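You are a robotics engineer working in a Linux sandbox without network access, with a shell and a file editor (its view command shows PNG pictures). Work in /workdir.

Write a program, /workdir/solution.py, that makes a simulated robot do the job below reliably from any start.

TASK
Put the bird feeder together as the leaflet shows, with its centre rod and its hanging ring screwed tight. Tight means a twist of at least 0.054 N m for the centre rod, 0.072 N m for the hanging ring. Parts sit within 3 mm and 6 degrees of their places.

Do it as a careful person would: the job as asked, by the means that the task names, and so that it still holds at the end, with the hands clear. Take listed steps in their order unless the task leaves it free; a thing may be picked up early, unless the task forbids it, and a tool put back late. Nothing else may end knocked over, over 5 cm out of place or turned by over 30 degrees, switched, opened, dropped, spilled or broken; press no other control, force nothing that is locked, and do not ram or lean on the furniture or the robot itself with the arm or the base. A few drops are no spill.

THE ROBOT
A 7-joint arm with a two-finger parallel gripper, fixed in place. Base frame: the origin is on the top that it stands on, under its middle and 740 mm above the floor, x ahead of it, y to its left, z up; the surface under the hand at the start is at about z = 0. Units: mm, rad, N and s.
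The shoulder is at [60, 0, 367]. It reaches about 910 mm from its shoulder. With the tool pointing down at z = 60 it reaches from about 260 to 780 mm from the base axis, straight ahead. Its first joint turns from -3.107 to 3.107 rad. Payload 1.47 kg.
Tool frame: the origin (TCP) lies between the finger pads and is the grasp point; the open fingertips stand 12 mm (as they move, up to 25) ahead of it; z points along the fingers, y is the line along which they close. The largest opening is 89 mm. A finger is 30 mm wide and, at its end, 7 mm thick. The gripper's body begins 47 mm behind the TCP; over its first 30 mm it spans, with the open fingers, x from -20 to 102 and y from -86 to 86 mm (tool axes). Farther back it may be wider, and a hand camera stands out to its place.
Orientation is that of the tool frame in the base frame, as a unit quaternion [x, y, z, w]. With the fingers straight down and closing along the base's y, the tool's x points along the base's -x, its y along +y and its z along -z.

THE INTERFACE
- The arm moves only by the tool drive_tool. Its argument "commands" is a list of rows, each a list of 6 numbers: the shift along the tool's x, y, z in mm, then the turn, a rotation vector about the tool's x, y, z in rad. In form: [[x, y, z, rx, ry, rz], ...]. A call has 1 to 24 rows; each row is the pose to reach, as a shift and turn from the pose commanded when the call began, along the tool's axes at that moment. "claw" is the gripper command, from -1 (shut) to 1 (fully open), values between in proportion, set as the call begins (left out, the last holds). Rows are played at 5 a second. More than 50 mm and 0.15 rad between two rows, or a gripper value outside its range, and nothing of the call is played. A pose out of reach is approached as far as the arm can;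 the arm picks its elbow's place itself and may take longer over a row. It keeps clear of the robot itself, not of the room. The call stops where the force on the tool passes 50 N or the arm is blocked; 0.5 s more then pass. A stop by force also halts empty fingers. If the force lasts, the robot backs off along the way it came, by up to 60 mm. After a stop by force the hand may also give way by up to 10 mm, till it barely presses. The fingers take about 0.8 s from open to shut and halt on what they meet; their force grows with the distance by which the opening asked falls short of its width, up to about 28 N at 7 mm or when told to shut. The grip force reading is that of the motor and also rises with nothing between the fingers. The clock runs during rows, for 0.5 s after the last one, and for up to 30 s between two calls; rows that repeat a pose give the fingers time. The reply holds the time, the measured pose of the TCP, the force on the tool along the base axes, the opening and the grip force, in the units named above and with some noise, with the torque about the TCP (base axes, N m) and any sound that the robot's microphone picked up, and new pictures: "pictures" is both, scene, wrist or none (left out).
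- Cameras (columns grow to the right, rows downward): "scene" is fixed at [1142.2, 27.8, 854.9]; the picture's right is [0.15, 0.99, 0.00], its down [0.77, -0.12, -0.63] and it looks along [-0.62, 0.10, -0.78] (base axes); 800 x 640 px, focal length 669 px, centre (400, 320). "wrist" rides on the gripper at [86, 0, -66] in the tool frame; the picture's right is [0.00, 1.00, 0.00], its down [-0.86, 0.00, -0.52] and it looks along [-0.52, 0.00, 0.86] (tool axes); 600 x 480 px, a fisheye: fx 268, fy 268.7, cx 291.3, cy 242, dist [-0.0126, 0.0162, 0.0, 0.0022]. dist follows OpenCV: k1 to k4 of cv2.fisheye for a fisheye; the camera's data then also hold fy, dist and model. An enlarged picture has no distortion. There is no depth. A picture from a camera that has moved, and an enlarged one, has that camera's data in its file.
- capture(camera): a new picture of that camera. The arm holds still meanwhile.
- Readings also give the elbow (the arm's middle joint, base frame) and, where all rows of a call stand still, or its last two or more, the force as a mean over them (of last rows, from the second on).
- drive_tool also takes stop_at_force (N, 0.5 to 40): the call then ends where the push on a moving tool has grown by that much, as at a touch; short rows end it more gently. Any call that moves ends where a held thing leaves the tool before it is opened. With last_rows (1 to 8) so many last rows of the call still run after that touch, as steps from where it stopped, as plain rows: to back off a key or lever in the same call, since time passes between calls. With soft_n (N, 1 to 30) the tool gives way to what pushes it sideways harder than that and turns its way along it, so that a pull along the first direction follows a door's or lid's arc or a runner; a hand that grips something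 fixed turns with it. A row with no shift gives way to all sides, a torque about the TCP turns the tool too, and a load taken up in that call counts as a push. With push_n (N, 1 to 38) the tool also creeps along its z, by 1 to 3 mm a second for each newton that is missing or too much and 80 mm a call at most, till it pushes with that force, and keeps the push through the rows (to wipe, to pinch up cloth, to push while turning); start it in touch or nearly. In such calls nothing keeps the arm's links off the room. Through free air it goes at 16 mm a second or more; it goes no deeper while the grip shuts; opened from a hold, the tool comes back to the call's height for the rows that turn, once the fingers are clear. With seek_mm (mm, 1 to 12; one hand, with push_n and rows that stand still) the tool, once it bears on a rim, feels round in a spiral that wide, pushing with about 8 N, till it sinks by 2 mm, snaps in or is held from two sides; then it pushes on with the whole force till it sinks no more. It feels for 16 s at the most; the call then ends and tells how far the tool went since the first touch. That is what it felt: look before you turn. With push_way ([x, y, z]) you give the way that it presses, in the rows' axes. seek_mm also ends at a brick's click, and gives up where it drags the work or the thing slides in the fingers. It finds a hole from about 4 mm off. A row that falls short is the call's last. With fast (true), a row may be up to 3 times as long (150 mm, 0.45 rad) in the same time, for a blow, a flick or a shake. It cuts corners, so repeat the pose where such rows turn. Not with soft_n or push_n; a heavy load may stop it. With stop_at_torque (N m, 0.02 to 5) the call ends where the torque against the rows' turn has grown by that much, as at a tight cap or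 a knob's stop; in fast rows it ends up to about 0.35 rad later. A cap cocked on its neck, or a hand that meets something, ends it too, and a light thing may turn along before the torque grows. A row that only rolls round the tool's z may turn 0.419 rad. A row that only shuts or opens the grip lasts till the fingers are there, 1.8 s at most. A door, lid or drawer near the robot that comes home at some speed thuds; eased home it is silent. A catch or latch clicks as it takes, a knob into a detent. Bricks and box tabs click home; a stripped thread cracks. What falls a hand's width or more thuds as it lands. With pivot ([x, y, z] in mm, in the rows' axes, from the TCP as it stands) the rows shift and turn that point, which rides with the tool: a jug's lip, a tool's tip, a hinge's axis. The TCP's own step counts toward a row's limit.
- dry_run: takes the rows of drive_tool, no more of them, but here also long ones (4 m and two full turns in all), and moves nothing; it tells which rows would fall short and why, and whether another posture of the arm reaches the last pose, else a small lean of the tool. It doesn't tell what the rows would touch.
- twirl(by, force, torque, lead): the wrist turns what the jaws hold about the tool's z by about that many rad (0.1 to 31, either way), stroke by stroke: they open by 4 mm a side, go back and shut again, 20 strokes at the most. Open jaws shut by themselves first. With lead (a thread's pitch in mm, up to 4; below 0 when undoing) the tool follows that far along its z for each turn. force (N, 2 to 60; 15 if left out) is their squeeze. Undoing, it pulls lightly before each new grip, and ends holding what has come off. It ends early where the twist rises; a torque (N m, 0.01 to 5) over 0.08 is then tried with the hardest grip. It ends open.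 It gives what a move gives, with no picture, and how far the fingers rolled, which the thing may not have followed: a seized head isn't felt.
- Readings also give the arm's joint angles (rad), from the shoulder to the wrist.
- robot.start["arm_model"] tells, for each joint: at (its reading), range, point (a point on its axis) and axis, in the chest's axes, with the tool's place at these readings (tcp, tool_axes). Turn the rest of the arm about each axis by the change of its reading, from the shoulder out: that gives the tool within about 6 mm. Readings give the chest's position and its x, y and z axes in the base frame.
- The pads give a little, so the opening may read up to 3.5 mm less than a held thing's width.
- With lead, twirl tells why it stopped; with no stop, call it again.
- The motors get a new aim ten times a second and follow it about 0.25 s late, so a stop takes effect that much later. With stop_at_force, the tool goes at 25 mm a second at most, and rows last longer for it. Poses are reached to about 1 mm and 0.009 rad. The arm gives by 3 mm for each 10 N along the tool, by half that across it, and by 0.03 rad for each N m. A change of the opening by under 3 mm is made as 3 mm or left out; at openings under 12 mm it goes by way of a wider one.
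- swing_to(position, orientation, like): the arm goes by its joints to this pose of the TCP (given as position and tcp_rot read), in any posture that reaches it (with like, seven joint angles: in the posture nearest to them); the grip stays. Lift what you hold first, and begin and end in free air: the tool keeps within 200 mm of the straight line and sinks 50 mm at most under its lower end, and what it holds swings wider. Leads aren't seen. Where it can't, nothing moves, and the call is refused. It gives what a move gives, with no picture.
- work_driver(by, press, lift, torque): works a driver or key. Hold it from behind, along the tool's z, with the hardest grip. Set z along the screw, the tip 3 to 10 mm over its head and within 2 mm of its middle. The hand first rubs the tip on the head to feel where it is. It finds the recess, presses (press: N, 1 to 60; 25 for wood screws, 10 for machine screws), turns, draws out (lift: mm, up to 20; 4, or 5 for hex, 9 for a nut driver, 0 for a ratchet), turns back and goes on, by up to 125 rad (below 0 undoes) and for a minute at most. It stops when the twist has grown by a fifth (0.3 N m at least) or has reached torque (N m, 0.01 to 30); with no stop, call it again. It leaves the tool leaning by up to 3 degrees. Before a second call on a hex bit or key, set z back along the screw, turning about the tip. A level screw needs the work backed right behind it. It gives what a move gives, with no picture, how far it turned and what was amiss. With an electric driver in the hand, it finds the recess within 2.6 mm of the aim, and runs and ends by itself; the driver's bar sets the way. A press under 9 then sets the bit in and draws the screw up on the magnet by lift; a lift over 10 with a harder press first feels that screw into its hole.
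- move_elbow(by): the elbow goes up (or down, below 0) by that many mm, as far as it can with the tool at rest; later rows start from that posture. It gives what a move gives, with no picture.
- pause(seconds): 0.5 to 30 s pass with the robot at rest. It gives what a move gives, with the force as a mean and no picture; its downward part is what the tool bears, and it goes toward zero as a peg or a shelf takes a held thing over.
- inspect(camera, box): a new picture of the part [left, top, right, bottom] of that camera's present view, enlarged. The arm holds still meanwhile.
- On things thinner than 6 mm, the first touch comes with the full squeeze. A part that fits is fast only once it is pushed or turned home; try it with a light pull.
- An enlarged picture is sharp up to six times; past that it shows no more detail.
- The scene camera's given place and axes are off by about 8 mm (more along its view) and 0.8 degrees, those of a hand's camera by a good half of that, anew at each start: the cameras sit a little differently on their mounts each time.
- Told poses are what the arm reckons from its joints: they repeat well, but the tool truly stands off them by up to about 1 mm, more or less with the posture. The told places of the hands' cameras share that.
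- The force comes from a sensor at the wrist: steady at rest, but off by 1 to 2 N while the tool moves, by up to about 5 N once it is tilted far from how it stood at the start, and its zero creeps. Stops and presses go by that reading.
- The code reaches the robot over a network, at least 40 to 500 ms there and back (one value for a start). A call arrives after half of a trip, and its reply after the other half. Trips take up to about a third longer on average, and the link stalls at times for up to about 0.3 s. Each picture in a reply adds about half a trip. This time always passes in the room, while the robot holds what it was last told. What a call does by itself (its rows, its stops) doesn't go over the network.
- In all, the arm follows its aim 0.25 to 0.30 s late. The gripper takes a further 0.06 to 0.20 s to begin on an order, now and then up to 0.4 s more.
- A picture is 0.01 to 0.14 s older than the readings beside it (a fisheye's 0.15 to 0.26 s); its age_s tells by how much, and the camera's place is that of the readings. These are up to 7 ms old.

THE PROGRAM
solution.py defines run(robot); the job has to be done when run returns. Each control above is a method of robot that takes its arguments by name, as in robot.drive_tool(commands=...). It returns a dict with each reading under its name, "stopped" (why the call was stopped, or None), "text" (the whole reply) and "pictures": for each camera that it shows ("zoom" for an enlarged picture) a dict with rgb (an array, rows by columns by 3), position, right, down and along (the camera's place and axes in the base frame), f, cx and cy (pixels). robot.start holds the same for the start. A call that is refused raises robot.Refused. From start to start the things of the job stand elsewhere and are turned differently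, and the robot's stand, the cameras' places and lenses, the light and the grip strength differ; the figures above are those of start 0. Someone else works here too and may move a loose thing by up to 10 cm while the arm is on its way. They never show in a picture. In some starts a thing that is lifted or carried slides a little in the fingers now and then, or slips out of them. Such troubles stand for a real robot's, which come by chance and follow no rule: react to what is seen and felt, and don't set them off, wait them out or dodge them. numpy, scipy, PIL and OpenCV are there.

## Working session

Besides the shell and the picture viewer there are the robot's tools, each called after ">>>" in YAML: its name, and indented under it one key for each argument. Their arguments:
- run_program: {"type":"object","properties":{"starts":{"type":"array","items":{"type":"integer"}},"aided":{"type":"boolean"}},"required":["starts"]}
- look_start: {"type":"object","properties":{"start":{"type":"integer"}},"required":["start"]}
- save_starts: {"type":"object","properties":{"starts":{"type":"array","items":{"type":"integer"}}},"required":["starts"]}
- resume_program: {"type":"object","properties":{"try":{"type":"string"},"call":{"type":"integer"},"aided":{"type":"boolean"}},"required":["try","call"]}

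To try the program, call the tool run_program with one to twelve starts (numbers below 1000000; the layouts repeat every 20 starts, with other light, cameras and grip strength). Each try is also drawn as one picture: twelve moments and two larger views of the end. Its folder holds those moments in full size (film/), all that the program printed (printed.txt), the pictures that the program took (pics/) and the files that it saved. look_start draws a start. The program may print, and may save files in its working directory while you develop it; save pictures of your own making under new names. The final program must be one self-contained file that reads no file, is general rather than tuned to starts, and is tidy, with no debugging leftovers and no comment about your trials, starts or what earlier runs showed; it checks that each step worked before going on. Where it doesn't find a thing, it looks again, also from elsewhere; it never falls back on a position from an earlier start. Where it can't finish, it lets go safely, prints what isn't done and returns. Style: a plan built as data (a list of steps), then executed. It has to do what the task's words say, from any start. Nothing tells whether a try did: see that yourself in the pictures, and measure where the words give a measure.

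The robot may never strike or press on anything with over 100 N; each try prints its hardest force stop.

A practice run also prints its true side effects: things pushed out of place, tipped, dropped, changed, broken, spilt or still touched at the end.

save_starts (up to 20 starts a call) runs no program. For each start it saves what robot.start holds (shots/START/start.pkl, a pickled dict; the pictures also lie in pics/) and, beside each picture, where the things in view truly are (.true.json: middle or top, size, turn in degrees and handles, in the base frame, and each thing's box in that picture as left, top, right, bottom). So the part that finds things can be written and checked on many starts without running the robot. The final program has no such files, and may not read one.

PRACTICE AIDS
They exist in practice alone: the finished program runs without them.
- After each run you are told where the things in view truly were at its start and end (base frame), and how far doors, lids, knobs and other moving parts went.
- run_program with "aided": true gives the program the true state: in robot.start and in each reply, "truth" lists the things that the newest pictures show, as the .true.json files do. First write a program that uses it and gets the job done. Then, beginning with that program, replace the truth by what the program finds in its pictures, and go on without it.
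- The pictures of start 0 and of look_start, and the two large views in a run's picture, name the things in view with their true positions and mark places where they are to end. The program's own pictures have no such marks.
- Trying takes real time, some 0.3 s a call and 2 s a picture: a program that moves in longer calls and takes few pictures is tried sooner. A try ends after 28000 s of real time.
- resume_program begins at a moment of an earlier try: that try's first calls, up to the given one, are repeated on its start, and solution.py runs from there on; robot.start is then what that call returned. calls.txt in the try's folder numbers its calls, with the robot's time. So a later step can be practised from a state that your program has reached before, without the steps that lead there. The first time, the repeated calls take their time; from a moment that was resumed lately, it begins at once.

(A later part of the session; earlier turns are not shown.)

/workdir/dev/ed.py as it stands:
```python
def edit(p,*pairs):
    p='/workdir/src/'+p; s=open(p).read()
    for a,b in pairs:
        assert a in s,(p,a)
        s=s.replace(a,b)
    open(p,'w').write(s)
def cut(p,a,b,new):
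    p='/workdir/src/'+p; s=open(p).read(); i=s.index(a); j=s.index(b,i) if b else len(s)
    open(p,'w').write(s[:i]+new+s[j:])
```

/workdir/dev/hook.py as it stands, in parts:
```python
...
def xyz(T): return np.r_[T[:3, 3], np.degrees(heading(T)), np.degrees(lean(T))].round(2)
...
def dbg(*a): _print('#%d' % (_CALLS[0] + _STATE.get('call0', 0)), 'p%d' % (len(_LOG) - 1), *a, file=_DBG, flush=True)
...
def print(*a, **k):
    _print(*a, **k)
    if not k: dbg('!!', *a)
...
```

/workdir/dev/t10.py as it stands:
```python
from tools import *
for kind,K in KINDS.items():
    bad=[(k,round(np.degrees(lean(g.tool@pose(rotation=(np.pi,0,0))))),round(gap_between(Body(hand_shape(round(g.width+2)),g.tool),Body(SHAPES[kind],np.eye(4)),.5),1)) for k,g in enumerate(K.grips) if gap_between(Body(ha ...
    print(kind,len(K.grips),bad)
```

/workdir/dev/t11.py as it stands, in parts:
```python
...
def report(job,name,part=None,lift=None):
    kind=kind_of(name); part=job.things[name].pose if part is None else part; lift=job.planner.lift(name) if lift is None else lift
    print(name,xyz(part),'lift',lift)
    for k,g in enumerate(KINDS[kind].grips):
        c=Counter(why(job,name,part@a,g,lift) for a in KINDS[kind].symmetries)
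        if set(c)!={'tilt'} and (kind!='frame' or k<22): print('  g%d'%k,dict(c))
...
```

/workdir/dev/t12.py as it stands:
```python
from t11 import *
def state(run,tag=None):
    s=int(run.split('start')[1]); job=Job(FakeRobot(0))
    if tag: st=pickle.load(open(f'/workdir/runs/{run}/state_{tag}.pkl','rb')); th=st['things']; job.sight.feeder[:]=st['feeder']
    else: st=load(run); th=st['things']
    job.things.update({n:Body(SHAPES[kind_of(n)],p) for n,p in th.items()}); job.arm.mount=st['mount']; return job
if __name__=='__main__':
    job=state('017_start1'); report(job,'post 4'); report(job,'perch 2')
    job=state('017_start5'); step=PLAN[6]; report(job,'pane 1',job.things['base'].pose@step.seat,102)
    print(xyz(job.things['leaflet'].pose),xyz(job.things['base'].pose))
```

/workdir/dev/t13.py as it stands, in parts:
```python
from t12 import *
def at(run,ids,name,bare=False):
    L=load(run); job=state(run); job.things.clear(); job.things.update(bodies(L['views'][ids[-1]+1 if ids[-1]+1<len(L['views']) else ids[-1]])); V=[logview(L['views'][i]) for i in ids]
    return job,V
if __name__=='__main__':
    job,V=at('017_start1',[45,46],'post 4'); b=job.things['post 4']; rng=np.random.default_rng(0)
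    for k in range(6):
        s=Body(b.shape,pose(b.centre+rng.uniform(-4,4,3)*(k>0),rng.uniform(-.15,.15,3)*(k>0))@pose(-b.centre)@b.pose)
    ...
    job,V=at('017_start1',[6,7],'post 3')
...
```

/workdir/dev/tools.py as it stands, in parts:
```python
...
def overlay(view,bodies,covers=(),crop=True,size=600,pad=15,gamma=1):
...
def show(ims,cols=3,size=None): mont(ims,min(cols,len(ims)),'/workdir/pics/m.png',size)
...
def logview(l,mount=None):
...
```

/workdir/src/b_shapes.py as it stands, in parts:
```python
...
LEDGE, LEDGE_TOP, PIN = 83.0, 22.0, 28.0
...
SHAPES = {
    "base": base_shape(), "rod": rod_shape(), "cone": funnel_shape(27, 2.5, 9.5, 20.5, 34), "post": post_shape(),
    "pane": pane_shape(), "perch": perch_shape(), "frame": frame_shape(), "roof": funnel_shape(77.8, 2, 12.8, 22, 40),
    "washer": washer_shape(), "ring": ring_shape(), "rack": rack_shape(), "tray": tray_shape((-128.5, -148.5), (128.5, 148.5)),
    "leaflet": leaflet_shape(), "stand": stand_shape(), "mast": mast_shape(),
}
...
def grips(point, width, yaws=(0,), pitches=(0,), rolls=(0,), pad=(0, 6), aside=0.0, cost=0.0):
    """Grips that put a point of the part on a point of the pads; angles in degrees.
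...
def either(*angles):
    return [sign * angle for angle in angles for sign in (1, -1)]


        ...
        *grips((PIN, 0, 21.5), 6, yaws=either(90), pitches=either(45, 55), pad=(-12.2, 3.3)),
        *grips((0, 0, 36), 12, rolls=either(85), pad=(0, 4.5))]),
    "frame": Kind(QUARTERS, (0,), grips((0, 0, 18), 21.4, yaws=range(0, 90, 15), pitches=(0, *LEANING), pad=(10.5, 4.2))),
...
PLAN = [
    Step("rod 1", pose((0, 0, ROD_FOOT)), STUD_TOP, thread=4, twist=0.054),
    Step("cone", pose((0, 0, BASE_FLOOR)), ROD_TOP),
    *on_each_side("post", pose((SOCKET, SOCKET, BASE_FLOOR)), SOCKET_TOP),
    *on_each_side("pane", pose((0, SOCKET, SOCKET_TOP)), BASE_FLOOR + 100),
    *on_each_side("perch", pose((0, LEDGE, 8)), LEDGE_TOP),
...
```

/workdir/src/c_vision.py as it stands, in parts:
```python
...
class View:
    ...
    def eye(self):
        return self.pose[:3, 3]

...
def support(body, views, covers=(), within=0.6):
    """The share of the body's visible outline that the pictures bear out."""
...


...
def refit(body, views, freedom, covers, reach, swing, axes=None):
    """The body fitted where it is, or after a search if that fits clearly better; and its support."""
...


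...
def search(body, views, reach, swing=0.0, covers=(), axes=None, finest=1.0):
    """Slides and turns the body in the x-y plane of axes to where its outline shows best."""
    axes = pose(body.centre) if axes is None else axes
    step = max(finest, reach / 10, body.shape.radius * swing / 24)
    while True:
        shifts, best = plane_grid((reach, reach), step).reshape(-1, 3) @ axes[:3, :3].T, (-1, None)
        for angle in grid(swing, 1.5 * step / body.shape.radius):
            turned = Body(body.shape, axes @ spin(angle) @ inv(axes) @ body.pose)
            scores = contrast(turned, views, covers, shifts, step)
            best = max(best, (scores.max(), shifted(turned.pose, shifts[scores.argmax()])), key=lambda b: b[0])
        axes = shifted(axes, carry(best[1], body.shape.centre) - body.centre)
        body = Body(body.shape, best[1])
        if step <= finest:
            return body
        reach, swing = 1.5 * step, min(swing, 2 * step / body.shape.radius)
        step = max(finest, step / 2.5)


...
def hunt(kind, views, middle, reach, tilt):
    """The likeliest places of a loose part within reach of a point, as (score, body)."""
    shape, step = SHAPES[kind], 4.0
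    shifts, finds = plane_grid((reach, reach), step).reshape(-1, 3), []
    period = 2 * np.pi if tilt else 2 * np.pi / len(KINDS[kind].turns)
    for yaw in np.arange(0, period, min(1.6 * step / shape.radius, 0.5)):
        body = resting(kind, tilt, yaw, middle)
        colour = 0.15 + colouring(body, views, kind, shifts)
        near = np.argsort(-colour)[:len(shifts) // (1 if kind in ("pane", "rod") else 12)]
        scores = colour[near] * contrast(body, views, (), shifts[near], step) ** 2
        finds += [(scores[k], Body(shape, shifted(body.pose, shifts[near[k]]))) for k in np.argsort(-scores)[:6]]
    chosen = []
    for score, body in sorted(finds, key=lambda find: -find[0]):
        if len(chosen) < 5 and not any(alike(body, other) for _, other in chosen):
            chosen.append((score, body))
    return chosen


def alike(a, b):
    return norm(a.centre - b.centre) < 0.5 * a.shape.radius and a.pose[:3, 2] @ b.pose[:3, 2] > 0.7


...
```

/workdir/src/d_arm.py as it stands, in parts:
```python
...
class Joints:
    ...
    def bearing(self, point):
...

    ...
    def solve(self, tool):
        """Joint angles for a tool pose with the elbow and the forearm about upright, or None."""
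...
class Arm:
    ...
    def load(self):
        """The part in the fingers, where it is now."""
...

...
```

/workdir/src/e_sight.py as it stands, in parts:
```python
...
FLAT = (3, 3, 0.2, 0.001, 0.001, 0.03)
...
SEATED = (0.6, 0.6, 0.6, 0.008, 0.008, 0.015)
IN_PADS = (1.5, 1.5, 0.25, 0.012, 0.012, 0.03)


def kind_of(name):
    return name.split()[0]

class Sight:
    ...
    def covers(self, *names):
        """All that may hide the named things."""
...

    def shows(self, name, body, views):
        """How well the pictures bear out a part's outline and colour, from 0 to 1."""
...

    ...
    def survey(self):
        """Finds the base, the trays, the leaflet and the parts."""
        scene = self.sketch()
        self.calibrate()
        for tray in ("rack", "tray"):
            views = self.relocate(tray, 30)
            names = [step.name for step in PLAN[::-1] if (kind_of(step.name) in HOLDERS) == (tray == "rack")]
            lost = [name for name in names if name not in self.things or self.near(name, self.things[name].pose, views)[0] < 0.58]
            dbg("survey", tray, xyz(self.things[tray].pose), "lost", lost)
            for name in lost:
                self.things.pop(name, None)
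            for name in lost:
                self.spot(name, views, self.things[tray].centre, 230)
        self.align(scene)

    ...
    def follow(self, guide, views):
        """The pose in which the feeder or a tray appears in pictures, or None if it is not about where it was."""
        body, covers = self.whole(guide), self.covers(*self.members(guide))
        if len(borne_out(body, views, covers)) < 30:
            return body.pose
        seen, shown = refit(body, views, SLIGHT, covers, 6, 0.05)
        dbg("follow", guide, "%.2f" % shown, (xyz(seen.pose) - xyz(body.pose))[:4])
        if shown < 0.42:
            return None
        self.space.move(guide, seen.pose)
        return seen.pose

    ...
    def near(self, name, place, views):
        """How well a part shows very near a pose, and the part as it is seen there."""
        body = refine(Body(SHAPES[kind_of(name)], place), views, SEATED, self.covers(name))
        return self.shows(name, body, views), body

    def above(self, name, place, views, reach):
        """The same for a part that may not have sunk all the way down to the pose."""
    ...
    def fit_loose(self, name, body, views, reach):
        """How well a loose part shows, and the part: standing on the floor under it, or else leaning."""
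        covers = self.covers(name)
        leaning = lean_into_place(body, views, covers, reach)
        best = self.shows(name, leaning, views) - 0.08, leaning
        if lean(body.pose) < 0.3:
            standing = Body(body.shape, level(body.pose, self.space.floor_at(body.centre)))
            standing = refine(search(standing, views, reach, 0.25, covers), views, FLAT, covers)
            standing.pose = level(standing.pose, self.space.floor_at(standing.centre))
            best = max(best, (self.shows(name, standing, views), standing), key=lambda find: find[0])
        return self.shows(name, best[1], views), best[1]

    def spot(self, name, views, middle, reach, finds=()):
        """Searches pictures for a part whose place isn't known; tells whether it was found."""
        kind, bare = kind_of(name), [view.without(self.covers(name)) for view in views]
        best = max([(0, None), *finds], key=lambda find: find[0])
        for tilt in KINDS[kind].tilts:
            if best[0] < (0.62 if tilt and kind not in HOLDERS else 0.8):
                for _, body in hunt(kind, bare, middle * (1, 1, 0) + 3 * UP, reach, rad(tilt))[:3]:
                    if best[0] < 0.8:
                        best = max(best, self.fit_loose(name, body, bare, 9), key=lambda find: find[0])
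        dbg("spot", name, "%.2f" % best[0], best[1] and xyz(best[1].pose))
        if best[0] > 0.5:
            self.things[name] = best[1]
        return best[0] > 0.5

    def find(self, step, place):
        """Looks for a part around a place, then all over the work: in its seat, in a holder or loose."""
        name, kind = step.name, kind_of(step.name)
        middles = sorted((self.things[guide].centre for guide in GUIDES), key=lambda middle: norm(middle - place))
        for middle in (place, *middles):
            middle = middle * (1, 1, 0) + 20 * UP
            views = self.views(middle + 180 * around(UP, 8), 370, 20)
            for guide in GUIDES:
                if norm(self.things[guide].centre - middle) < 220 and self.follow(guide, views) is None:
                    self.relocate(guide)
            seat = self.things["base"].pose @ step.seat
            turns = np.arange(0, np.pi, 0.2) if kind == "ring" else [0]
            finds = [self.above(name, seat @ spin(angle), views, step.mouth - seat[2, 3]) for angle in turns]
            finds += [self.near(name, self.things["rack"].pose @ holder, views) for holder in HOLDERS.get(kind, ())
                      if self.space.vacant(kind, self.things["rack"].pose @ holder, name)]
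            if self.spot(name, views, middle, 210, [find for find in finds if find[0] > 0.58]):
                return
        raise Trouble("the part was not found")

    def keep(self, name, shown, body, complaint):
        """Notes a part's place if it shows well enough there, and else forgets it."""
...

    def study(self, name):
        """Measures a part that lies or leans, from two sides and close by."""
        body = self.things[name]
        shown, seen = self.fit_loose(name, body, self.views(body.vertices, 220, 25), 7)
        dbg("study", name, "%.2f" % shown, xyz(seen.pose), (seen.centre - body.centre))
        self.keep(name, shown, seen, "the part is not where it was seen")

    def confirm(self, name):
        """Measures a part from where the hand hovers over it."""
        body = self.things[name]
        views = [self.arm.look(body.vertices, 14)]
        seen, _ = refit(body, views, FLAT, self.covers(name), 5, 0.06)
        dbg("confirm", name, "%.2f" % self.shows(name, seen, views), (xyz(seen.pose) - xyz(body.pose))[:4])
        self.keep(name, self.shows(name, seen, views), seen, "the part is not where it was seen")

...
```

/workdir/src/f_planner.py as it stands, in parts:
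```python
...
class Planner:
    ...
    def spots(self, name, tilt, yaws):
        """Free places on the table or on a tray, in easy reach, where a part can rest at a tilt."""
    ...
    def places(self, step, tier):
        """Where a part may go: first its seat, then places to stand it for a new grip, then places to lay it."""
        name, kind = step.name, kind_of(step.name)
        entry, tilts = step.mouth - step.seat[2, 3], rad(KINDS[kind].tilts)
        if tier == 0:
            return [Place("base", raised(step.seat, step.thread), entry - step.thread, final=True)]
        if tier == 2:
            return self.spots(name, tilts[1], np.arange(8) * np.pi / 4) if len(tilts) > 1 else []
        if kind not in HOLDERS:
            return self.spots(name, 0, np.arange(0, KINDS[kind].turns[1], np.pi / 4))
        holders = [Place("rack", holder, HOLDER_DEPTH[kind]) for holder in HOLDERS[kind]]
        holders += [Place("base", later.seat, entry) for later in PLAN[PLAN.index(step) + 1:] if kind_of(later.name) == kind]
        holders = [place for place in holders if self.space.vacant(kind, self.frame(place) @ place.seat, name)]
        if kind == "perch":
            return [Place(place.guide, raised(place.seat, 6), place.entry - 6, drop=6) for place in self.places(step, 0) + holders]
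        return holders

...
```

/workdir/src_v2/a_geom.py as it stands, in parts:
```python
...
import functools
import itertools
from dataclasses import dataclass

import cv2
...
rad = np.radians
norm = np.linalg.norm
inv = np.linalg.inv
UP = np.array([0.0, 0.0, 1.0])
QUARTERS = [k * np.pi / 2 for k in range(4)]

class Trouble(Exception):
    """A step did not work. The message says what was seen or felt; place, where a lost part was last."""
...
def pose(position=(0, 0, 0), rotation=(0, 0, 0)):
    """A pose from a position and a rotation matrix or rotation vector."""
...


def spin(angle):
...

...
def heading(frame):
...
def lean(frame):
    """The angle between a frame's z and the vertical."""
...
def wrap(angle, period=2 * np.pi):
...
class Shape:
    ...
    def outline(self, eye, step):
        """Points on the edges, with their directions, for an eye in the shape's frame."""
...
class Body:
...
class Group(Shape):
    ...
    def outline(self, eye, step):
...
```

```bash
cd /workdir/dev && python3 - <<'EOF'
from ed import *
edit('e_sight.py',
("""IN_PADS = (1.5, 1.5, 0.25, 0.012, 0.012, 0.03)
""","""IN_PADS = (1.5, 1.5, 0.25, 0.012, 0.012, 0.03)

# A part counts as seen where the pictures bear out this share of its outline.
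SHOWN = 0.6
"""),
("self.near(name, self.things[name].pose, views)[0] < 0.58]","self.near(name, self.things[name].pose, views)[0] < SHOWN]"),
("""        return self.shows(name, body, views), body

    def above""","""        return support(body, views, self.covers(name)), body

    def above"""),
("[find for find in finds if find[0] > 0.58]","[find for find in finds if find[0] > SHOWN]"),
("        if shown < 0.42:\n            raise Trouble(complaint","        if shown < SHOWN:\n            raise Trouble(complaint"),
("""        seen, _ = refit(body, views, FLAT, self.covers(name), 5, 0.06)
        dbg("confirm", name, "%.2f" % self.shows(name, seen, views), (xyz(seen.pose) - xyz(body.pose))[:4])
        self.keep(name, self.shows(name, seen, views), seen, "the part is not where it was seen")""",
"""        seen, shown = refit(body, views, FLAT, self.covers(name), 5, 0.06)
        dbg("confirm", name, "%.2f" % shown, (xyz(seen.pose) - xyz(body.pose))[:4])
        self.keep(name, shown, seen, "the part is not where it was seen")"""),
)
cut('e_sight.py',"    def study(self, name):","    def confirm(self, name):",'''    def study(self, name):
        """Measures a part that lies or leans, from three sides and close by, starting from several guesses."""
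        body, best = self.things[name], (0, None)
        views = self.views(body.vertices, 220, 25, (1.5, 0.0, -1.5), 0.1)
        length = body.pose[:3, np.ptp(body.shape.vertices, axis=0).argmax()]
        for twist in (0 * UP, np.pi * UP, 0.5 * length, -0.5 * length, np.pi * length, 0.2 * UP, -0.2 * UP):
            if best[0] < 0.86:
                guess = Body(body.shape, pose(body.centre + 2 * UP, twist) @ pose(-body.centre) @ body.pose)
                seen = self.fit_loose(name, guess, views, 8)[1]
                best = max(best, (support(seen, views, self.covers(name)), seen), key=score)
                dbg("study", name, "%.2f" % support(seen, views, self.covers(name)), xyz(seen.pose), seen.centre)
        self.keep(name, *best, "the part is not where it was seen")

''')
edit('e_sight.py',("key=lambda find: find[0]","key=score"))
edit('c_vision.py',("key=lambda b: b[0]","key=score"))
edit('f_planner.py',("key=lambda b: b[0]","key=score"))
edit('a_geom.py',("import itertools\n","import itertools\nimport operator\n"),("inv = np.linalg.inv\n","inv = np.linalg.inv\nscore = operator.itemgetter(0)\n"))
EOF
grep -n "score" ../src/*.py | grep -v "key=score" | head -20
```

```text
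../src/a_geom.py:22:score = operator.itemgetter(0)
../src/c_vision.py:250:            scores = contrast(turned, views, covers, shifts, step)
../src/c_vision.py:285:    """The likeliest places of a loose part within reach of a point, as (score, body)."""
../src/c_vision.py:293:        scores = colour[near] * contrast(body, views, (), shifts[near], step) ** 2
../src/c_vision.py:294:        finds += [(scores[k], Body(shape, shifted(body.pose, shifts[near[k]]))) for k in np.argsort(-scores)[:6]]
../src/c_vision.py:296:    for score, body in sorted(finds, key=lambda find: -find[0]):
../src/c_vision.py:298:            chosen.append((score, body))
../src/c_vision.py:314:                scores = contrast(turned, views, covers, shifts, step) * (turned.vertices[:, 2].min() + shifts[:, 2] > -step)
../src/e_sight.py:191:        scores = contrast(Body(SHAPES[kind_of(name)], place), views, self.covers(name), lifts, 1.0)
../src/e_sight.py:192:        down, up = (self.near(name, at, views) for at in (place, shifted(place, lifts[scores.argmax()])))
```

```bash
cd /workdir/dev && timeout 280 python3 t10.py 2>&1 | head -30 | cut -c1-220; timeout 280 python3 t12.py 2>&1 | head -70 | cut -c1-200
```

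```text
rod 17 []
cone 17 []
post 19 []
pane 20 []
perch 45 []
frame 66 []
roof 11 []
washer 11 []
ring 72 []
post 4 [443.86 326.42  13.98 -47.29  91.13] lift [ 0.  0. 25.]
  g5 {'tilt': 6, 'wrist': 1, 'table': 1}
  g6 {'tilt': 6, 'table': 1, 'wrist': 1}
  g7 {'tilt': 6, 'wrist': 1, 'table': 1}
  g8 {'tilt': 6, 'table': 1, 'wrist': 1}
  g9 {'tilt': 6, 'wrist': 1, 'table': 1}
  g10 {'tilt': 6, 'table': 1, 'wrist': 1}
  g11 {'tilt': 6, 'wrist': 1, 'rack@0': 1}
  g12 {'tilt': 6, 'rack@0': 1, 'wrist': 1}
  g13 {'tilt': 6, 'wrist': 1, 'rack@0': 1}
  g14 {'tilt': 6, 'rack@0': 1, 'wrist': 1}
  g15 {'tilt': 6, 'wrist': 1, 'rack@0': 1}
  g16 {'tilt': 6, 'rack@0': 1, 'wrist': 1}
  g17 {'tilt': 6, 'wrist': 1, 'rack@0': 1}
  g18 {'tilt': 6, 'rack@0': 1, 'wrist': 1}
perch 2 [470.05 374.49  16.93 -60.09 104.54] lift [ 0.  0. 25.]
  g35 {'tilt': 1, 'wrist': 1}
  g36 {'pane 1@0': 1, 'tilt': 1}
  g37 {'tilt': 1, 'wrist': 1}
  g38 {'pane 1@0': 1, 'tilt': 1}
  g39 {'wrist': 1, 'tilt': 1}
  g40 {'tilt': 1, 'rack@0': 1}
  g41 {'wrist': 1, 'tilt': 1}
  g42 {'tilt': 1, 'rack@0': 1}
  g43 {'tilt': 1, 'table': 1}
  g44 {'table': 1, 'tilt': 1}
pane 1 [402.41  95.2   26.    34.25   0.  ] lift 102
Traceback (most recent call last):
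  File "/workdir/dev/t12.py", line 9, in <module>
    job=state('017_start5'); step=PLAN[6]; report(job,'pane 1',job.things['base'].pose@step.seat,102)
                                           ~~~~~~^^^^^^^^^^^^^^^^^^^^^^^^^^^^^^^^^^^^^^^^^^^^^^^^^^^^
  File "/workdir/dev/t11.py", line 23, in report
    c=Counter(why(job,name,part@a,g,lift) for a in KINDS[kind].symmetries)
  File "/workdir/dev/t11.py", line 23, in <genexpr>
    c=Counter(why(job,name,part@a,g,lift) for a in KINDS[kind].symmetries)
              ~~~^^^^^^^^^^^^^^^^^^^^^^^^
  File "/workdir/dev/t11.py", line 7, in why
    checks=[(tool,wide,.7),(shifted(tool,lift),grip.width,3),(backed(tool,HOVER),wide,5),(tool,grip.width,.7)]+[(shifted(tool,h*unit(lift)),grip.width,2) for h in np.arange(12,norm(lift),20)]+[(backed
                                                                                                                                ~~~~^^^^^^
  File "/workdir/src/a_geom.py", line 92, in unit
    return vector / (norm(vector, axis=-1, keepdims=True) + 1e-12)
                     ~~~~^^^^^^^^^^^^^^^^^^^^^^^^^^^^^^^^
numpy.exceptions.AxisError: axis -1 is out of bounds for array of dimension 0
```

```bash
cd /workdir/dev && python3 - <<'EOF'
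from ed import *
cut('c_vision.py','''    chosen = []
    for score, body in sorted(finds''','def alike','''    chosen = []
    for _, body in sorted(finds, key=score, reverse=True):
        if len(chosen) < 3 and not any(alike(body, other) for other in chosen):
            chosen.append(body)
    return chosen


''')
edit('c_vision.py',("of a point, as (score, body).","of a point."))
edit('e_sight.py',("for _, body in hunt(kind, bare, middle * (1, 1, 0) + 3 * UP, reach, rad(tilt))[:3]:","for body in hunt(kind, bare, middle * (1, 1, 0) + 3 * UP, reach, rad(tilt)):"))
EOF
cat > t15.py <<'EOF'
from t13 import *
job,V=at('017_start1',[45,46],'post 4'); b=job.things['post 4']
best=(0,None)
length = b.pose[:3, np.ptp(b.shape.vertices, axis=0).argmax()]
for twist in (0 * UP, np.pi * UP, 0.5 * length, -0.5 * length, np.pi * length, 0.2 * UP, -0.2 * UP):
    guess = Body(b.shape, pose(b.centre + 2 * UP, twist) @ pose(-b.centre) @ b.pose); t=time.time()
    seen=job.sight.fit_loose('post 4',guess,V,8)[1]; s=support(seen,V,job.sight.covers('post 4')); print(seen.centre,xyz(seen.pose)[3:],np.degrees(np.arcsin(seen.pose[2,:2])),'%.2f %.0fs'%(s,time.time()-t))
    best=max(best,(s,seen),key=score)
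pickle.dump(best[1].pose,open('l1post.pkl','wb'))
job.things['post 4']=best[1]
report(job,'post 4')
t=time.time(); print(solve(job,PLAN[5]),time.time()-t)
EOF
timeout 500 python3 t15.py 2>&1 | cut -c1-200
```

```text
[406.05 293.77  18.1 ] [-46.09  97.24] [ 7.15 79.8 ] 0.90 9s
[406.96 292.98  13.91] [133.02  89.49] [-7.71 82.27] 0.72 7s
[406.5  293.15  18.85] [-46.8   97.61] [12.24 75.52] 0.88 8s
[406.62 296.46  16.19] [-46.42  90.97] [-9.75 80.2 ] 0.72 7s
[406.05 293.77  18.1 ] [133.91  97.24] [ -7.15 -79.8 ] 0.90 8s
[406.05 293.75  18.1 ] [-46.09  97.23] [ 7.28 79.72] 0.89 8s
[406.48 293.17  18.89] [-46.76  97.56] [11.94 75.81] 0.89 8s
post 4 [441.23 328.73  24.4  -46.09  97.24] lift [ 0.  0. 15.]
  g3 {'tilt': 7, 'table': 1}
  g4 {'tilt': 7, 'wrist': 1}
  g5 {'tilt': 7, 'table': 1}
  g6 {'tilt': 7, 'wrist': 1}
  g7 {'tilt': 6, 'wrist': 1, 'rack@0': 1}
  g8 {'tilt': 6, 'table': 1, 'wrist': 1}
  g9 {'tilt': 6, 'wrist': 1, 'rack@0': 1}
  g10 {'tilt': 6, 'table': 1, 'wrist': 1}
  g11 {'tilt': 6, 'wrist': 1, 'ok': 1}
  g12 {'tilt': 6, 'pane 2@0': 1, 'wrist': 1}
  g13 {'tilt': 6, 'wrist': 1, 'ok': 1}
  g14 {'tilt': 6, 'pane 1@0': 1, 'wrist': 1}
  g15 {'tilt': 6, 'wrist': 1, 'ok': 1}
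  g16 {'tilt': 6, 'pane 1@0': 1, 'wrist': 1}
  g17 {'tilt': 6, 'wrist': 1, 'pane 1@0': 1}
  g18 {'tilt': 6, 'pane 1@0': 1, 'wrist': 1}
['rack/g11', 'F/g0'] 0.1970353126525879
```

```bash
cd /workdir/dev && python3 - <<'EOF'
import json
for s in (1,21,41,4,5,8):
    T=json.load(open(f'/workdir/shots/{s}/pics/000_scene.true.json'))['things']
    for t in T:
        if t['name'] in('grooved post','perch') or 'perch' in t['name']:
            print(s,{k:v for k,v in t.items() if k not in('box',)})
    if s==1: continue
    break
EOF
```

```text
1 {'name': 'grooved post', 'centre': [502.0, 255.0, 54.0], 'size': [16.0, 16.0, 100.0], 'yaw': 135.0, 'tilt': 0, 'foot_top_z': [4.0, 104.0]}
1 {'name': 'perch', 'centre': [329.0, 124.0, 25.0], 'size': [88.0, 12.0, 42.0], 'yaw': 135.0, 'tilt': 0, 'foot_top_z': [4.0, 46.0]}
1 {'name': 'grooved post', 'centre': [468.0, 288.0, 54.0], 'size': [16.0, 16.0, 100.0], 'yaw': 135.0, 'tilt': 0, 'foot_top_z': [4.0, 104.0]}
1 {'name': 'perch', 'centre': [362.0, 157.0, 25.0], 'size': [88.0, 12.0, 42.0], 'yaw': 135.0, 'tilt': 0, 'foot_top_z': [4.0, 46.0]}
1 {'name': 'grooved post', 'centre': [405.0, 294.0, 18.0], 'size': [16.0, 16.0, 100.0], 'yaw': 135.0, 'tilt': 98, 'foot_top_z': [4.0, 33.0]}
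1 {'name': 'perch', 'centre': [452.0, 364.0, 14.0], 'size': [88.0, 12.0, 42.0], 'yaw': -58.0, 'tilt': 107, 'foot_top_z': [3.0, 26.0]}
1 {'name': 'grooved post', 'centre': [400.0, 356.0, 54.0], 'size': [16.0, 16.0, 100.0], 'yaw': 135.0, 'tilt': 0, 'foot_top_z': [4.0, 104.0]}
1 {'name': 'perch', 'centre': [429.0, 223.0, 25.0], 'size': [88.0, 12.0, 42.0], 'yaw': 135.0, 'tilt': 0, 'foot_top_z': [4.0, 46.0]}
21 {'name': 'grooved post', 'centre': [502.0, 255.0, 54.0], 'size': [16.0, 16.0, 100.0], 'yaw': 135.0, 'tilt': 0, 'foot_top_z': [4.0, 104.0]}
21 {'name': 'perch', 'centre': [329.0, 124.0, 25.0], 'size': [88.0, 12.0, 42.0], 'yaw': 135.0, 'tilt': 0, 'foot_top_z': [4.0, 46.0]}
21 {'name': 'grooved post', 'centre': [468.0, 289.0, 54.0], 'size': [16.0, 16.0, 100.0], 'yaw': 135.0, 'tilt': 0, 'foot_top_z': [4.0, 104.0]}
21 {'name': 'perch', 'centre': [362.0, 157.0, 25.0], 'size': [88.0, 12.0, 42.0], 'yaw': 135.0, 'tilt': 0, 'foot_top_z': [4.0, 46.0]}
21 {'name': 'grooved post', 'centre': [404.0, 293.0, 18.0], 'size': [16.0, 16.0, 100.0], 'yaw': 135.0, 'tilt': 97, 'foot_top_z': [4.0, 33.0]}
21 {'name': 'perch', 'centre': [448.0, 367.0, 13.0], 'size': [88.0, 12.0, 42.0], 'yaw': -51.0, 'tilt': 103, 'foot_top_z': [3.0, 24.0]}
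21 {'name': 'grooved post', 'centre': [400.0, 356.0, 54.0], 'size': [16.0, 16.0, 100.0], 'yaw': 135.0, 'tilt': 0, 'foot_top_z': [4.0, 104.0]}
21 {'name': 'perch', 'centre': [428.0, 224.0, 25.0], 'size': [88.0, 12.0, 42.0], 'yaw': 135.0, 'tilt': 0, 'foot_top_z': [4.0, 46.0]}
```

```bash
cd /workdir/dev && python3 - <<'EOF'
from ed import *
edit('b_shapes.py',("*grips((0, 0, 36), 12, rolls=either(85), pad=(0, 4.5))]),","*grips((0, 0, 36), 12, rolls=either(75, 85, 95, 105), pad=(0, 4.5))]),"))
edit('t7.py'.replace('t7.py','../dev/t7.py'),("    return job\ndef solve","    out=job.arm.joints.bearing(b[:3,3]); th['base'].pose=b@spin(min(QUARTERS,key=lambda side:abs(wrap(heading(b)+side-out))))\n    return job\ndef solve"))
EOF
sed -i 's/step.seat,102)/step.seat,102*UP)/' t12.py
cat > t16.py <<'EOF'
from t12 import *
def upto(job,name):
    for step in PLAN:
        if step.name==name: return step
        job.things[step.name].pose=job.things['base'].pose@step.seat
def relabel(job):
    b=job.things['base'].pose; out=job.arm.joints.bearing(b[:3,3]); job.things['base'].pose=b@spin(min(QUARTERS,key=lambda side:abs(wrap(heading(b)+side-out))))
if __name__=='__main__':
  for run in ('017_start1','017_start5'):
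    job=state(run,'survey'); relabel(job)
    if run[-1]=='1': job.things['post 3'].pose=pickle.load(open('l1post.pkl','rb'))
    for step in PLAN:
        p=job.things[step.name].pose.copy(); r=solve(job,step); print(run[-1],step.name,r)
        if r[-1][0]!='F':
            job.things[step.name].pose=p; report(job,step.name); report(job,step.name,job.things['base'].pose@step.seat,(step.mouth-step.seat[2,3]+20)*UP)
            job.things[step.name].pose=job.things['base'].pose@step.seat
EOF
timeout 550 python3 t16.py 2>&1 | cut -c1-200 | head -120
```

```text
Traceback (most recent call last):
  File "/workdir/dev/t16.py", line 11, in <module>
    if run[-1]=='1': job.things['post 3'].pose=pickle.load(open('l1post.pkl','rb'))
                     ~~~~~~~~~~^^^^^^^^^^
KeyError: 'post 3'
```

```bash
cd /workdir/dev && sed -i "s/job.things\['post 3'\].pose=pickle.load(open('l1post.pkl','rb'))/job.things['post 3']=Body(SHAPES['post'],pickle.load(open('l1post.pkl','rb')))/" t16.py && grep -E "spot|survey|!!" ../runs/017_start1/dbg.log ../runs/017_start5/dbg.log | cut -c1-170 | head -40; timeout 550 python3 t16.py 2>&1 | cut -c1-200 | head -120
```

```text
../runs/017_start1/dbg.log:#20 p7 survey rack [502.03 254.86   0.   135.11   0.  ] lost ['perch 2', 'post 3']
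../runs/017_start1/dbg.log:#20 p7 spot perch 2 0.66 [469.56 375.08  16.93 -60.01 104.54]
../runs/017_start1/dbg.log:#20 p7 spot post 3 0.41 [378.28 259.14  47.04 144.46 110.12]
../runs/017_start1/dbg.log:#27 p9 survey tray [ 772.19 -154.82    0.    135.17    0.  ] lost ['ring', 'washer', 'roof', 'frame', 'cone']
../runs/017_start1/dbg.log:#27 p9 spot ring 0.70 [ 762.11 -288.      4.    133.64    0.  ]
../runs/017_start1/dbg.log:#27 p9 spot washer 0.88 [ 819.88 -229.65    4.      6.89    0.  ]
../runs/017_start1/dbg.log:#27 p9 spot roof 0.84 [ 701.72 -171.14    4.     12.85    0.  ]
../runs/017_start1/dbg.log:#27 p9 spot frame 0.93 [ 876.11 -140.15    4.     45.17    0.  ]
../runs/017_start1/dbg.log:#27 p9 spot cone 0.90 [786.21 -43.72   4.     0.64   0.  ]
../runs/017_start1/dbg.log:#27 p9 !! == survey call 27 real 137
../runs/017_start1/dbg.log:#105 p20 !! == rod 1 call 105 real 317
../runs/017_start1/dbg.log:#129 p25 !! == cone call 129 real 393
../runs/017_start1/dbg.log:#148 p30 !! == post 1 call 148 real 440
../runs/017_start1/dbg.log:#167 p35 !! == post 2 call 167 real 486
../runs/017_start1/dbg.log:#173 p37 spot post 3 0.65 [438.31 334.72  12.41 -43.21  89.04]
../runs/017_start1/dbg.log:#180 p39 !! post 3: no grip is in reach
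../runs/017_start1/dbg.log:#200 p44 !! == post 3 call 200 real 604
../runs/017_start1/dbg.log:#209 p46 !! post 4: no grip is in reach
../runs/017_start1/dbg.log:#216 p48 !! post 4: no grip is in reach
../runs/017_start1/dbg.log:#223 p50 !! post 4: no grip is in reach
../runs/017_start1/dbg.log:#230 p52 !! post 4: no grip is in reach
../runs/017_start1/dbg.log:#237 p54 !! post 4: no grip is in reach
../runs/017_start1/dbg.log:#244 p56 !! post 4: no grip is in reach
../runs/017_start1/dbg.log:#251 p58 !! post 4: no grip is in reach
../runs/017_start1/dbg.log:#258 p60 !! post 4: no grip is in reach
../runs/017_start1/dbg.log:#265 p62 !! post 4: no grip is in reach
../runs/017_start1/dbg.log:#272 p64 !! post 4: no grip is in reach
../runs/017_start1/dbg.log:#279 p66 !! post 4: no grip is in reach
../runs/017_start1/dbg.log:#286 p68 !! post 4: no grip is in reach
../runs/017_start1/dbg.log:#293 p70 !! post 4: no grip is in reach
../runs/017_start1/dbg.log:#300 p72 !! post 4: no grip is in reach
../runs/017_start1/dbg.log:#307 p74 !! post 4: no grip is in reach
../runs/017_start1/dbg.log:#314 p76 !! post 4: no grip is in reach
../runs/017_start1/dbg.log:#321 p78 !! post 4: no grip is in reach
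../runs/017_start1/dbg.log:#328 p80 !! post 4: no grip is in reach
../runs/017_start1/dbg.log:#335 p82 !! post 4: no grip is in reach
../runs/017_start1/dbg.log:#342 p84 !! post 4: no grip is in reach
../runs/017_start1/dbg.log:#349 p86 !! post 4: no grip is in reach
../runs/017_start1/dbg.log:#356 p88 !! post 4: no grip is in reach
../runs/017_start1/dbg.log:#363 p90 !! post 4: no grip is in reach
1 rod 1 ['F/g0']
1 cone ['F/g8(3s)']
1 post 1 ['F/g0']
1 post 2 ['F/g0']
1 post 3 ['NONE 0s']
post 3 [441.23 328.73  24.4  -46.09  97.24] lift [ 0.  0. 15.]
  g3 {'tilt': 7, 'table': 1}
  g4 {'tilt': 7, 'wrist': 1}
  g5 {'tilt': 7, 'table': 1}
  g6 {'tilt': 7, 'wrist': 1}
  g7 {'tilt': 6, 'wrist': 1, 'rack@0': 1}
  g8 {'tilt': 6, 'table': 1, 'wrist': 1}
  g9 {'tilt': 6, 'wrist': 1, 'rack@0': 1}
  g10 {'tilt': 6, 'table': 1, 'wrist': 1}
  g11 {'tilt': 6, 'wrist': 1, 'post 4@0': 1}
  g12 {'tilt': 6, 'pane 2@0': 1, 'wrist': 1}
  g13 {'tilt': 6, 'wrist': 1, 'post 4@0': 1}
  g14 {'tilt': 6, 'pane 1@0': 1, 'wrist': 1}
  g15 {'tilt': 6, 'wrist': 1, 'post 4@0': 1}
  g16 {'tilt': 6, 'pane 1@0': 1, 'wrist': 1}
  g17 {'tilt': 6, 'wrist': 1, 'pane 1@0': 1}
  g18 {'tilt': 6, 'pane 1@0': 1, 'wrist': 1}
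post 3 [521.46  41.78   8.   134.08   0.  ] lift [ 0.  0. 38.]
  g0 {'ok': 4, 'tilt': 4}
  g1 {'rod 1@0': 2, 'ok': 2, 'tilt': 4}
  g2 {'ok': 2, 'rod 1@0': 2, 'tilt': 4}
  g3 {'rod 1@0': 2, 'ok': 2, 'tilt': 4}
  g4 {'ok': 2, 'rod 1@0': 2, 'tilt': 4}
  g5 {'rod 1@0': 2, 'ok': 2, 'tilt': 4}
  g6 {'ok': 2, 'rod 1@0': 2, 'tilt': 4}
  g7 {'rod 1@0': 1, 'wrist': 1, 'ok': 2, 'tilt': 4}
  g8 {'ok': 2, 'rod 1@0': 2, 'tilt': 4}
  g9 {'rod 1@0': 1, 'wrist': 1, 'ok': 1, 'links': 1, 'tilt': 4}
  g10 {'ok': 1, 'leaflet@2': 1, 'rod 1@0': 2, 'tilt': 4}
  g11 {'rod 1@0': 1, 'wrist': 1, 'ok': 2, 'tilt': 4}
  g12 {'ok': 1, 'leaflet@2': 1, 'rod 1@0': 2, 'tilt': 4}
  g13 {'rod 1@0': 1, 'wrist': 1, 'ok': 1, 'leaflet@2': 1, 'tilt': 4}
  g14 {'ok': 1, 'leaflet@0': 1, 'rod 1@0': 2, 'tilt': 4}
  g15 {'rod 1@0': 1, 'wrist': 1, 'ok': 1, 'leaflet@2': 1, 'tilt': 4}
  g16 {'ok': 1, 'leaflet@0': 1, 'rod 1@0': 2, 'tilt': 4}
1 post 4 ['F/g0']
1 pane 1 ['F/g3']
1 pane 2 ['F/g9']
1 pane 3 ['F/g3']
1 pane 4 ['F/g3']
1 perch 1 ['F/g4']
1 perch 2 ['NONE 0s']
perch 2 [469.56 375.08  16.93 -60.01 104.54] lift [ 0.  0. 25.]
  g35 {'tilt': 1, 'wrist': 1}
  g36 {'ikx-x': 1, 'tilt': 1}
  g37 {'tilt': 1, 'wrist': 1}
  g38 {'ok': 1, 'tilt': 1}
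  g39 {'wrist': 1, 'tilt': 1}
  g40 {'tilt': 1, 'rack@0': 1}
  g41 {'wrist': 1, 'tilt': 1}
  g42 {'tilt': 1, 'rack@0': 1}
  g43 {'tilt': 1, 'table': 1}
  g44 {'table': 1, 'tilt': 1}
  g45 {'tilt': 1, 'table': 1}
  g46 {'table': 1, 'tilt': 1}
  g47 {'tilt': 1, 'table': 1}
  g48 {'table': 1, 'tilt': 1}
  g49 {'tilt': 1, 'rack@0': 1}
  g50 {'rack@0': 1, 'tilt': 1}
perch 2 [ 635.76  -18.75    8.   -135.92    0.  ] lift [ 0.  0. 34.]
  g0 {'pane 2@0': 2}
  g1 {'rod 1@0': 1, 'pane 2@0': 1}
  g2 {'pane 2@0': 1, 'rod 1@0': 1}
  g3 {'rod 1@0': 1, 'ok': 1}
  g4 {'ok': 1, 'rod 1@0': 1}
  g5 {'rod 1@0': 1, 'ok': 1}
  g6 {'ok': 1, 'rod 1@0': 1}
  g7 {'post 4@0': 1, 'post 2@0': 1}
  g8 {'rod 1@0': 1, 'pane 2@0': 1}
  g9 {'pane 2@0': 1, 'rod 1@0': 1}
  g10 {'rod 1@0': 1, 'ok': 1}
  g11 {'ok': 1, 'rod 1@0': 1}
  g12 {'rod 1@0': 1, 'ok': 1}
  g13 {'ik--x': 1, 'rod 1@0': 1}
  g14 {'post 2@0': 1, 'post 4@0': 1}
  g15 {'rod 1@0': 1, 'pane 2@0': 1}
  g16 {'pane 2@0': 1, 'rod 1@0': 1}
  g17 {'rod 1@0': 1, 'ok': 1}
  g18 {'ok': 1, 'rod 1@0': 1}
  g19 {'rod 1@0': 1, 'ik--x': 1}
  g20 {'ok': 1, 'rod 1@0': 1}
  g21 {'post 4@0': 1, 'post 2@0': 1}
  g22 {'post 4@0': 1, 'post 2@0': 1}
  g23 {'post 4@0': 1, 'post 2@0': 1}
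  g24 {'wrist': 1, 'post 2@0': 1}
  g25 {'post 4@0': 1, 'post 2@0': 1}
  g26 {'wrist': 1, 'post 2@0': 1}
  g27 {'post 4@0': 1, 'post 2@0': 1}
  g28 {'post 2@0': 1, 'post 4@0': 1}
  g29 {'post 2@0': 1, 'post 4@0': 1}
  g30 {'post 2@0': 1, 'post 4@0': 1}
  g31 {'post 2@0': 1, 'post 4@0': 1}
  g32 {'post 2@0': 1, 'post 4@0': 1}
  g33 {'post 2@0': 1, 'post 4@0': 1}
  g34 {'post 2@0': 1, 'post 4@0': 1}
  g35 {'base@0': 2}
  g36 {'base@0': 2}
  g37 {'base@0': 2}
  g38 {'table': 2}
  g39 {'base@0': 2}
  g40 {'base@0': 2}
  g41 {'base@0': 2}
  g42 {'table': 2}
1 perch 3 ['F/g3']
1 perch 4 ['F/g4']
1 frame ['F/g40(3s)']
1 roof ['F/g0']
1 washer ['F/g3']
1 ring ['F/g1']
5 rod 1 ['F/g3']
5 cone ['F/g8']
5 post 1 ['F/g0']
5 post 2 ['F/g0']
5 post 3 ['F/g0']
5 post 4 ['F/g1']
```

```bash
cd /workdir/dev && python3 - <<'EOF'
from t13 import *
L=load('017_start1'); ims=[]
job=state('017_start1','survey'); b=job.things['perch 2']
for i in (6,7,36,37):
    v=logview(L['views'][i]); ims.append(overlay(v,[b],size=600,pad=50))
show(ims,2)
print(b.centre, inv(job.things['rack'].pose)@b.pose)
EOF
```

```text
[452.25 364.42  11.66] [[ -0.96   0.17   0.23 107.84]
 [  0.26   0.22   0.94 -62.26]
 [  0.11   0.96  -0.25  16.93]
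 [  0.     0.     0.     1.  ]]
```

View /workdir/pics/m.png

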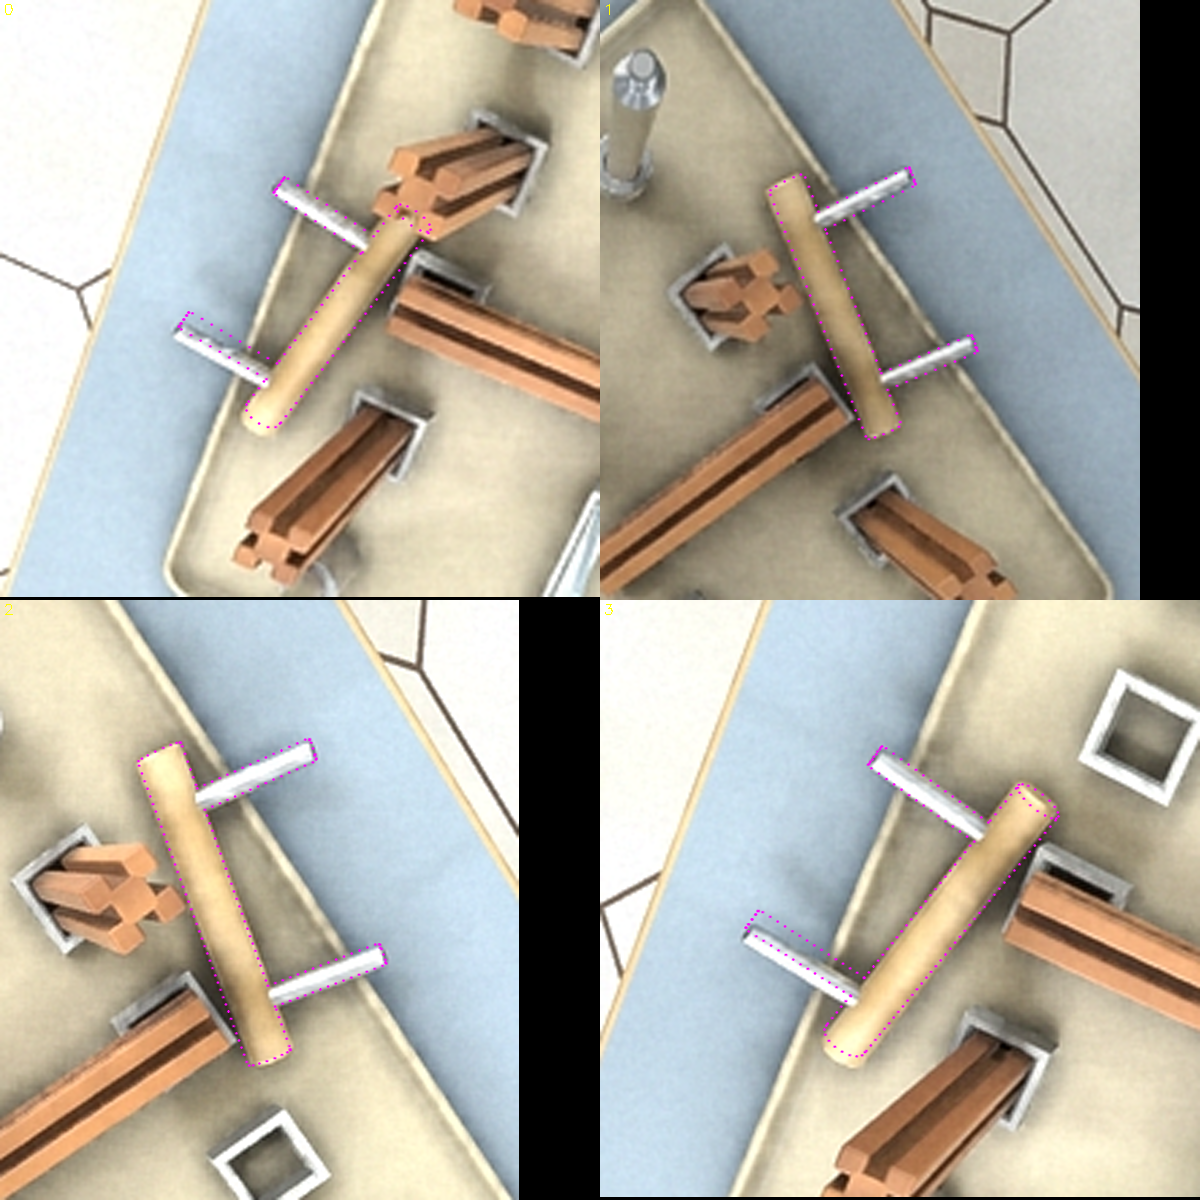

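```bash
cd /workdir/dev && python3 - <<'EOF'
from ed import *
edit('b_shapes.py',("*grips((0, 0, 36), 12, rolls=either(75, 85, 95, 105), pad=(0, 4.5))]),",
"""*grips((0, 0, 36), 12, rolls=either(75, 85, 95, 105), pad=(0, 4.5)),
        *grips((PIN, 0, 13), 6, yaws=either(90), pitches=either(85, 95, 105), pad=(0, 2.5), cost=0.5)]),"""))
edit('f_planner.py',("""            return self.spots(name, tilts[1], np.arange(8) * np.pi / 4) if len(tilts) > 1 else []
""","""            now = lean(self.things.get(name, self.space.arm.held).pose)
            tilts = [*tilts[1:], *(now for tilt in tilts[1:] if 0.1 < abs(now - tilt) < 0.5)]
            return [spot for tilt in tilts for spot in self.spots(name, tilt, np.arange(8) * np.pi / 4)]
"""))
edit('f_planner.py',("now = lean(self.things.get(name, self.space.arm.held).pose)","now = lean((self.things.get(name) or self.space.arm.load).pose)"))
EOF
cat > t17.py <<'EOF'
from t16 import *
job=state('017_start1','survey'); relabel(job); job.things['post 3']=Body(SHAPES['post'],np.eye(4)); step=upto(job,'perch 2'); p=job.things['perch 2'].pose.copy()
t=time.time(); print(solve(job,step),time.time()-t)
job=state('017_start5','survey'); relabel(job)
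for step in PLAN:
    p=job.things[step.name].pose.copy(); r=solve(job,step); print(step.name,r,flush=True)
    if r[-1][0]!='F':
        job.things[step.name].pose=p; report(job,step.name); report(job,step.name,job.things['base'].pose@step.seat,(step.mouth-step.seat[2,3]+20)*UP)
        job.things[step.name].pose=job.things['base'].pose@step.seat
EOF
timeout 100 python3 t10.py | grep perch; timeout 450 python3 t17.py 2>&1 | cut -c1-200 | head -90
```

```text
perch 63 []
['NONE 1s'] 0.694443941116333
rod 1 ['F/g3']
cone ['F/g8']
post 1 ['F/g0']
post 2 ['F/g0']
post 3 ['F/g0']
post 4 ['F/g1']
pane 1 ['base/g6', 'F/g3']
pane 2 ['F/g6']
pane 3 ['F/g6']
pane 4 ['F/g6']
perch 1 ['F/g4']
perch 2 ['F/g3']
perch 3 ['F/g3']
perch 4 ['NONE 0s']
perch 4 [551.93 446.87   1.89  55.79  80.14] lift [ 0.  0. 15.]
  g3 {'tilt': 1, 'wrist': 1}
  g4 {'table': 1, 'tilt': 1}
  g5 {'tilt': 1, 'wrist': 1}
  g6 {'table': 1, 'tilt': 1}
  g10 {'tilt': 1, 'table': 1}
  g11 {'table': 1, 'tilt': 1}
  g12 {'tilt': 1, 'table': 1}
  g13 {'table': 1, 'tilt': 1}
  g17 {'tilt': 1, 'wrist': 1}
  g18 {'table': 1, 'tilt': 1}
  g19 {'tilt': 1, 'wrist': 1}
  g20 {'table': 1, 'tilt': 1}
  g26 {'tilt': 1, 'table': 1}
  g27 {'table': 1, 'tilt': 1}
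  g33 {'tilt': 1, 'wrist': 1}
  g34 {'table': 1, 'tilt': 1}
  g35 {'tilt': 1, 'ok': 1}
  g36 {'ikxxx': 1, 'tilt': 1}
  g37 {'tilt': 1, 'ok': 1}
  g38 {'ikxxx': 1, 'tilt': 1}
  g39 {'ikxxx': 1, 'tilt': 1}
  g40 {'tilt': 1, 'ok': 1}
  g41 {'ikxxx': 1, 'tilt': 1}
  g42 {'tilt': 1, 'ok': 1}
  g43 {'tilt': 1, 'wrist': 1}
  g44 {'ok': 1, 'tilt': 1}
  g45 {'tilt': 1, 'wrist': 1}
  g46 {'ok': 1, 'tilt': 1}
  g47 {'tilt': 1, 'wrist': 1}
  g48 {'table': 1, 'tilt': 1}
  g49 {'tilt': 1, 'wrist': 1}
  g50 {'table': 1, 'tilt': 1}
  g51 {'tilt': 1, 'table': 1}
  g52 {'table': 1, 'tilt': 1}
  g53 {'tilt': 1, 'table': 1}
  g54 {'table': 1, 'tilt': 1}
  g55 {'tilt': 1, 'table': 1}
  g56 {'table': 1, 'tilt': 1}
  g57 {'table': 1, 'tilt': 1}
  g58 {'tilt': 1, 'table': 1}
  g59 {'table': 1, 'tilt': 1}
  g60 {'tilt': 1, 'table': 1}
  g61 {'table': 1, 'tilt': 1}
  g62 {'tilt': 1, 'table': 1}
perch 4 [491.17 114.71   8.   -52.05   0.  ] lift [ 0.  0. 34.]
  g0 {'pane 4@0': 2}
  g1 {'rod 1@0': 1, 'pane 4@0': 1}
  g2 {'pane 4@0': 1, 'rod 1@0': 1}
  g3 {'rod 1@0': 1, 'ok': 1}
  g4 {'ok': 1, 'rod 1@0': 1}
  g5 {'rod 1@0': 1, 'ok': 1}
  g6 {'ok': 1, 'rod 1@0': 1}
  g7 {'post 1@0': 1, 'post 4@0': 1}
  g8 {'rod 1@0': 1, 'pane 4@0': 1}
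  g9 {'pane 4@0': 1, 'rod 1@0': 1}
  g10 {'rod 1@0': 1, 'ok': 1}
  g11 {'ok': 1, 'rod 1@0': 1}
  g12 {'rod 1@0': 1, 'ok': 1}
  g13 {'ok': 1, 'rod 1@0': 1}
  g14 {'post 4@0': 1, 'post 1@0': 1}
  g15 {'rod 1@0': 1, 'pane 4@0': 1}
  g16 {'pane 4@0': 1, 'rod 1@0': 1}
  g17 {'rod 1@0': 1, 'ok': 1}
  g18 {'ok': 1, 'rod 1@0': 1}
  g19 {'rod 1@0': 1, 'ok': 1}
  g20 {'ok': 1, 'rod 1@0': 1}
  g21 {'post 1@0': 1, 'post 4@0': 1}
  g22 {'post 1@0': 1, 'post 4@0': 1}
  g23 {'post 1@0': 1, 'post 4@0': 1}
  g24 {'post 1@0': 1, 'post 4@0': 1}
  g25 {'post 1@0': 1, 'post 4@0': 1}
  g26 {'post 1@0': 1, 'post 4@0': 1}
  g27 {'post 1@0': 1, 'post 4@0': 1}
  g28 {'post 4@0': 1, 'post 1@0': 1}
```

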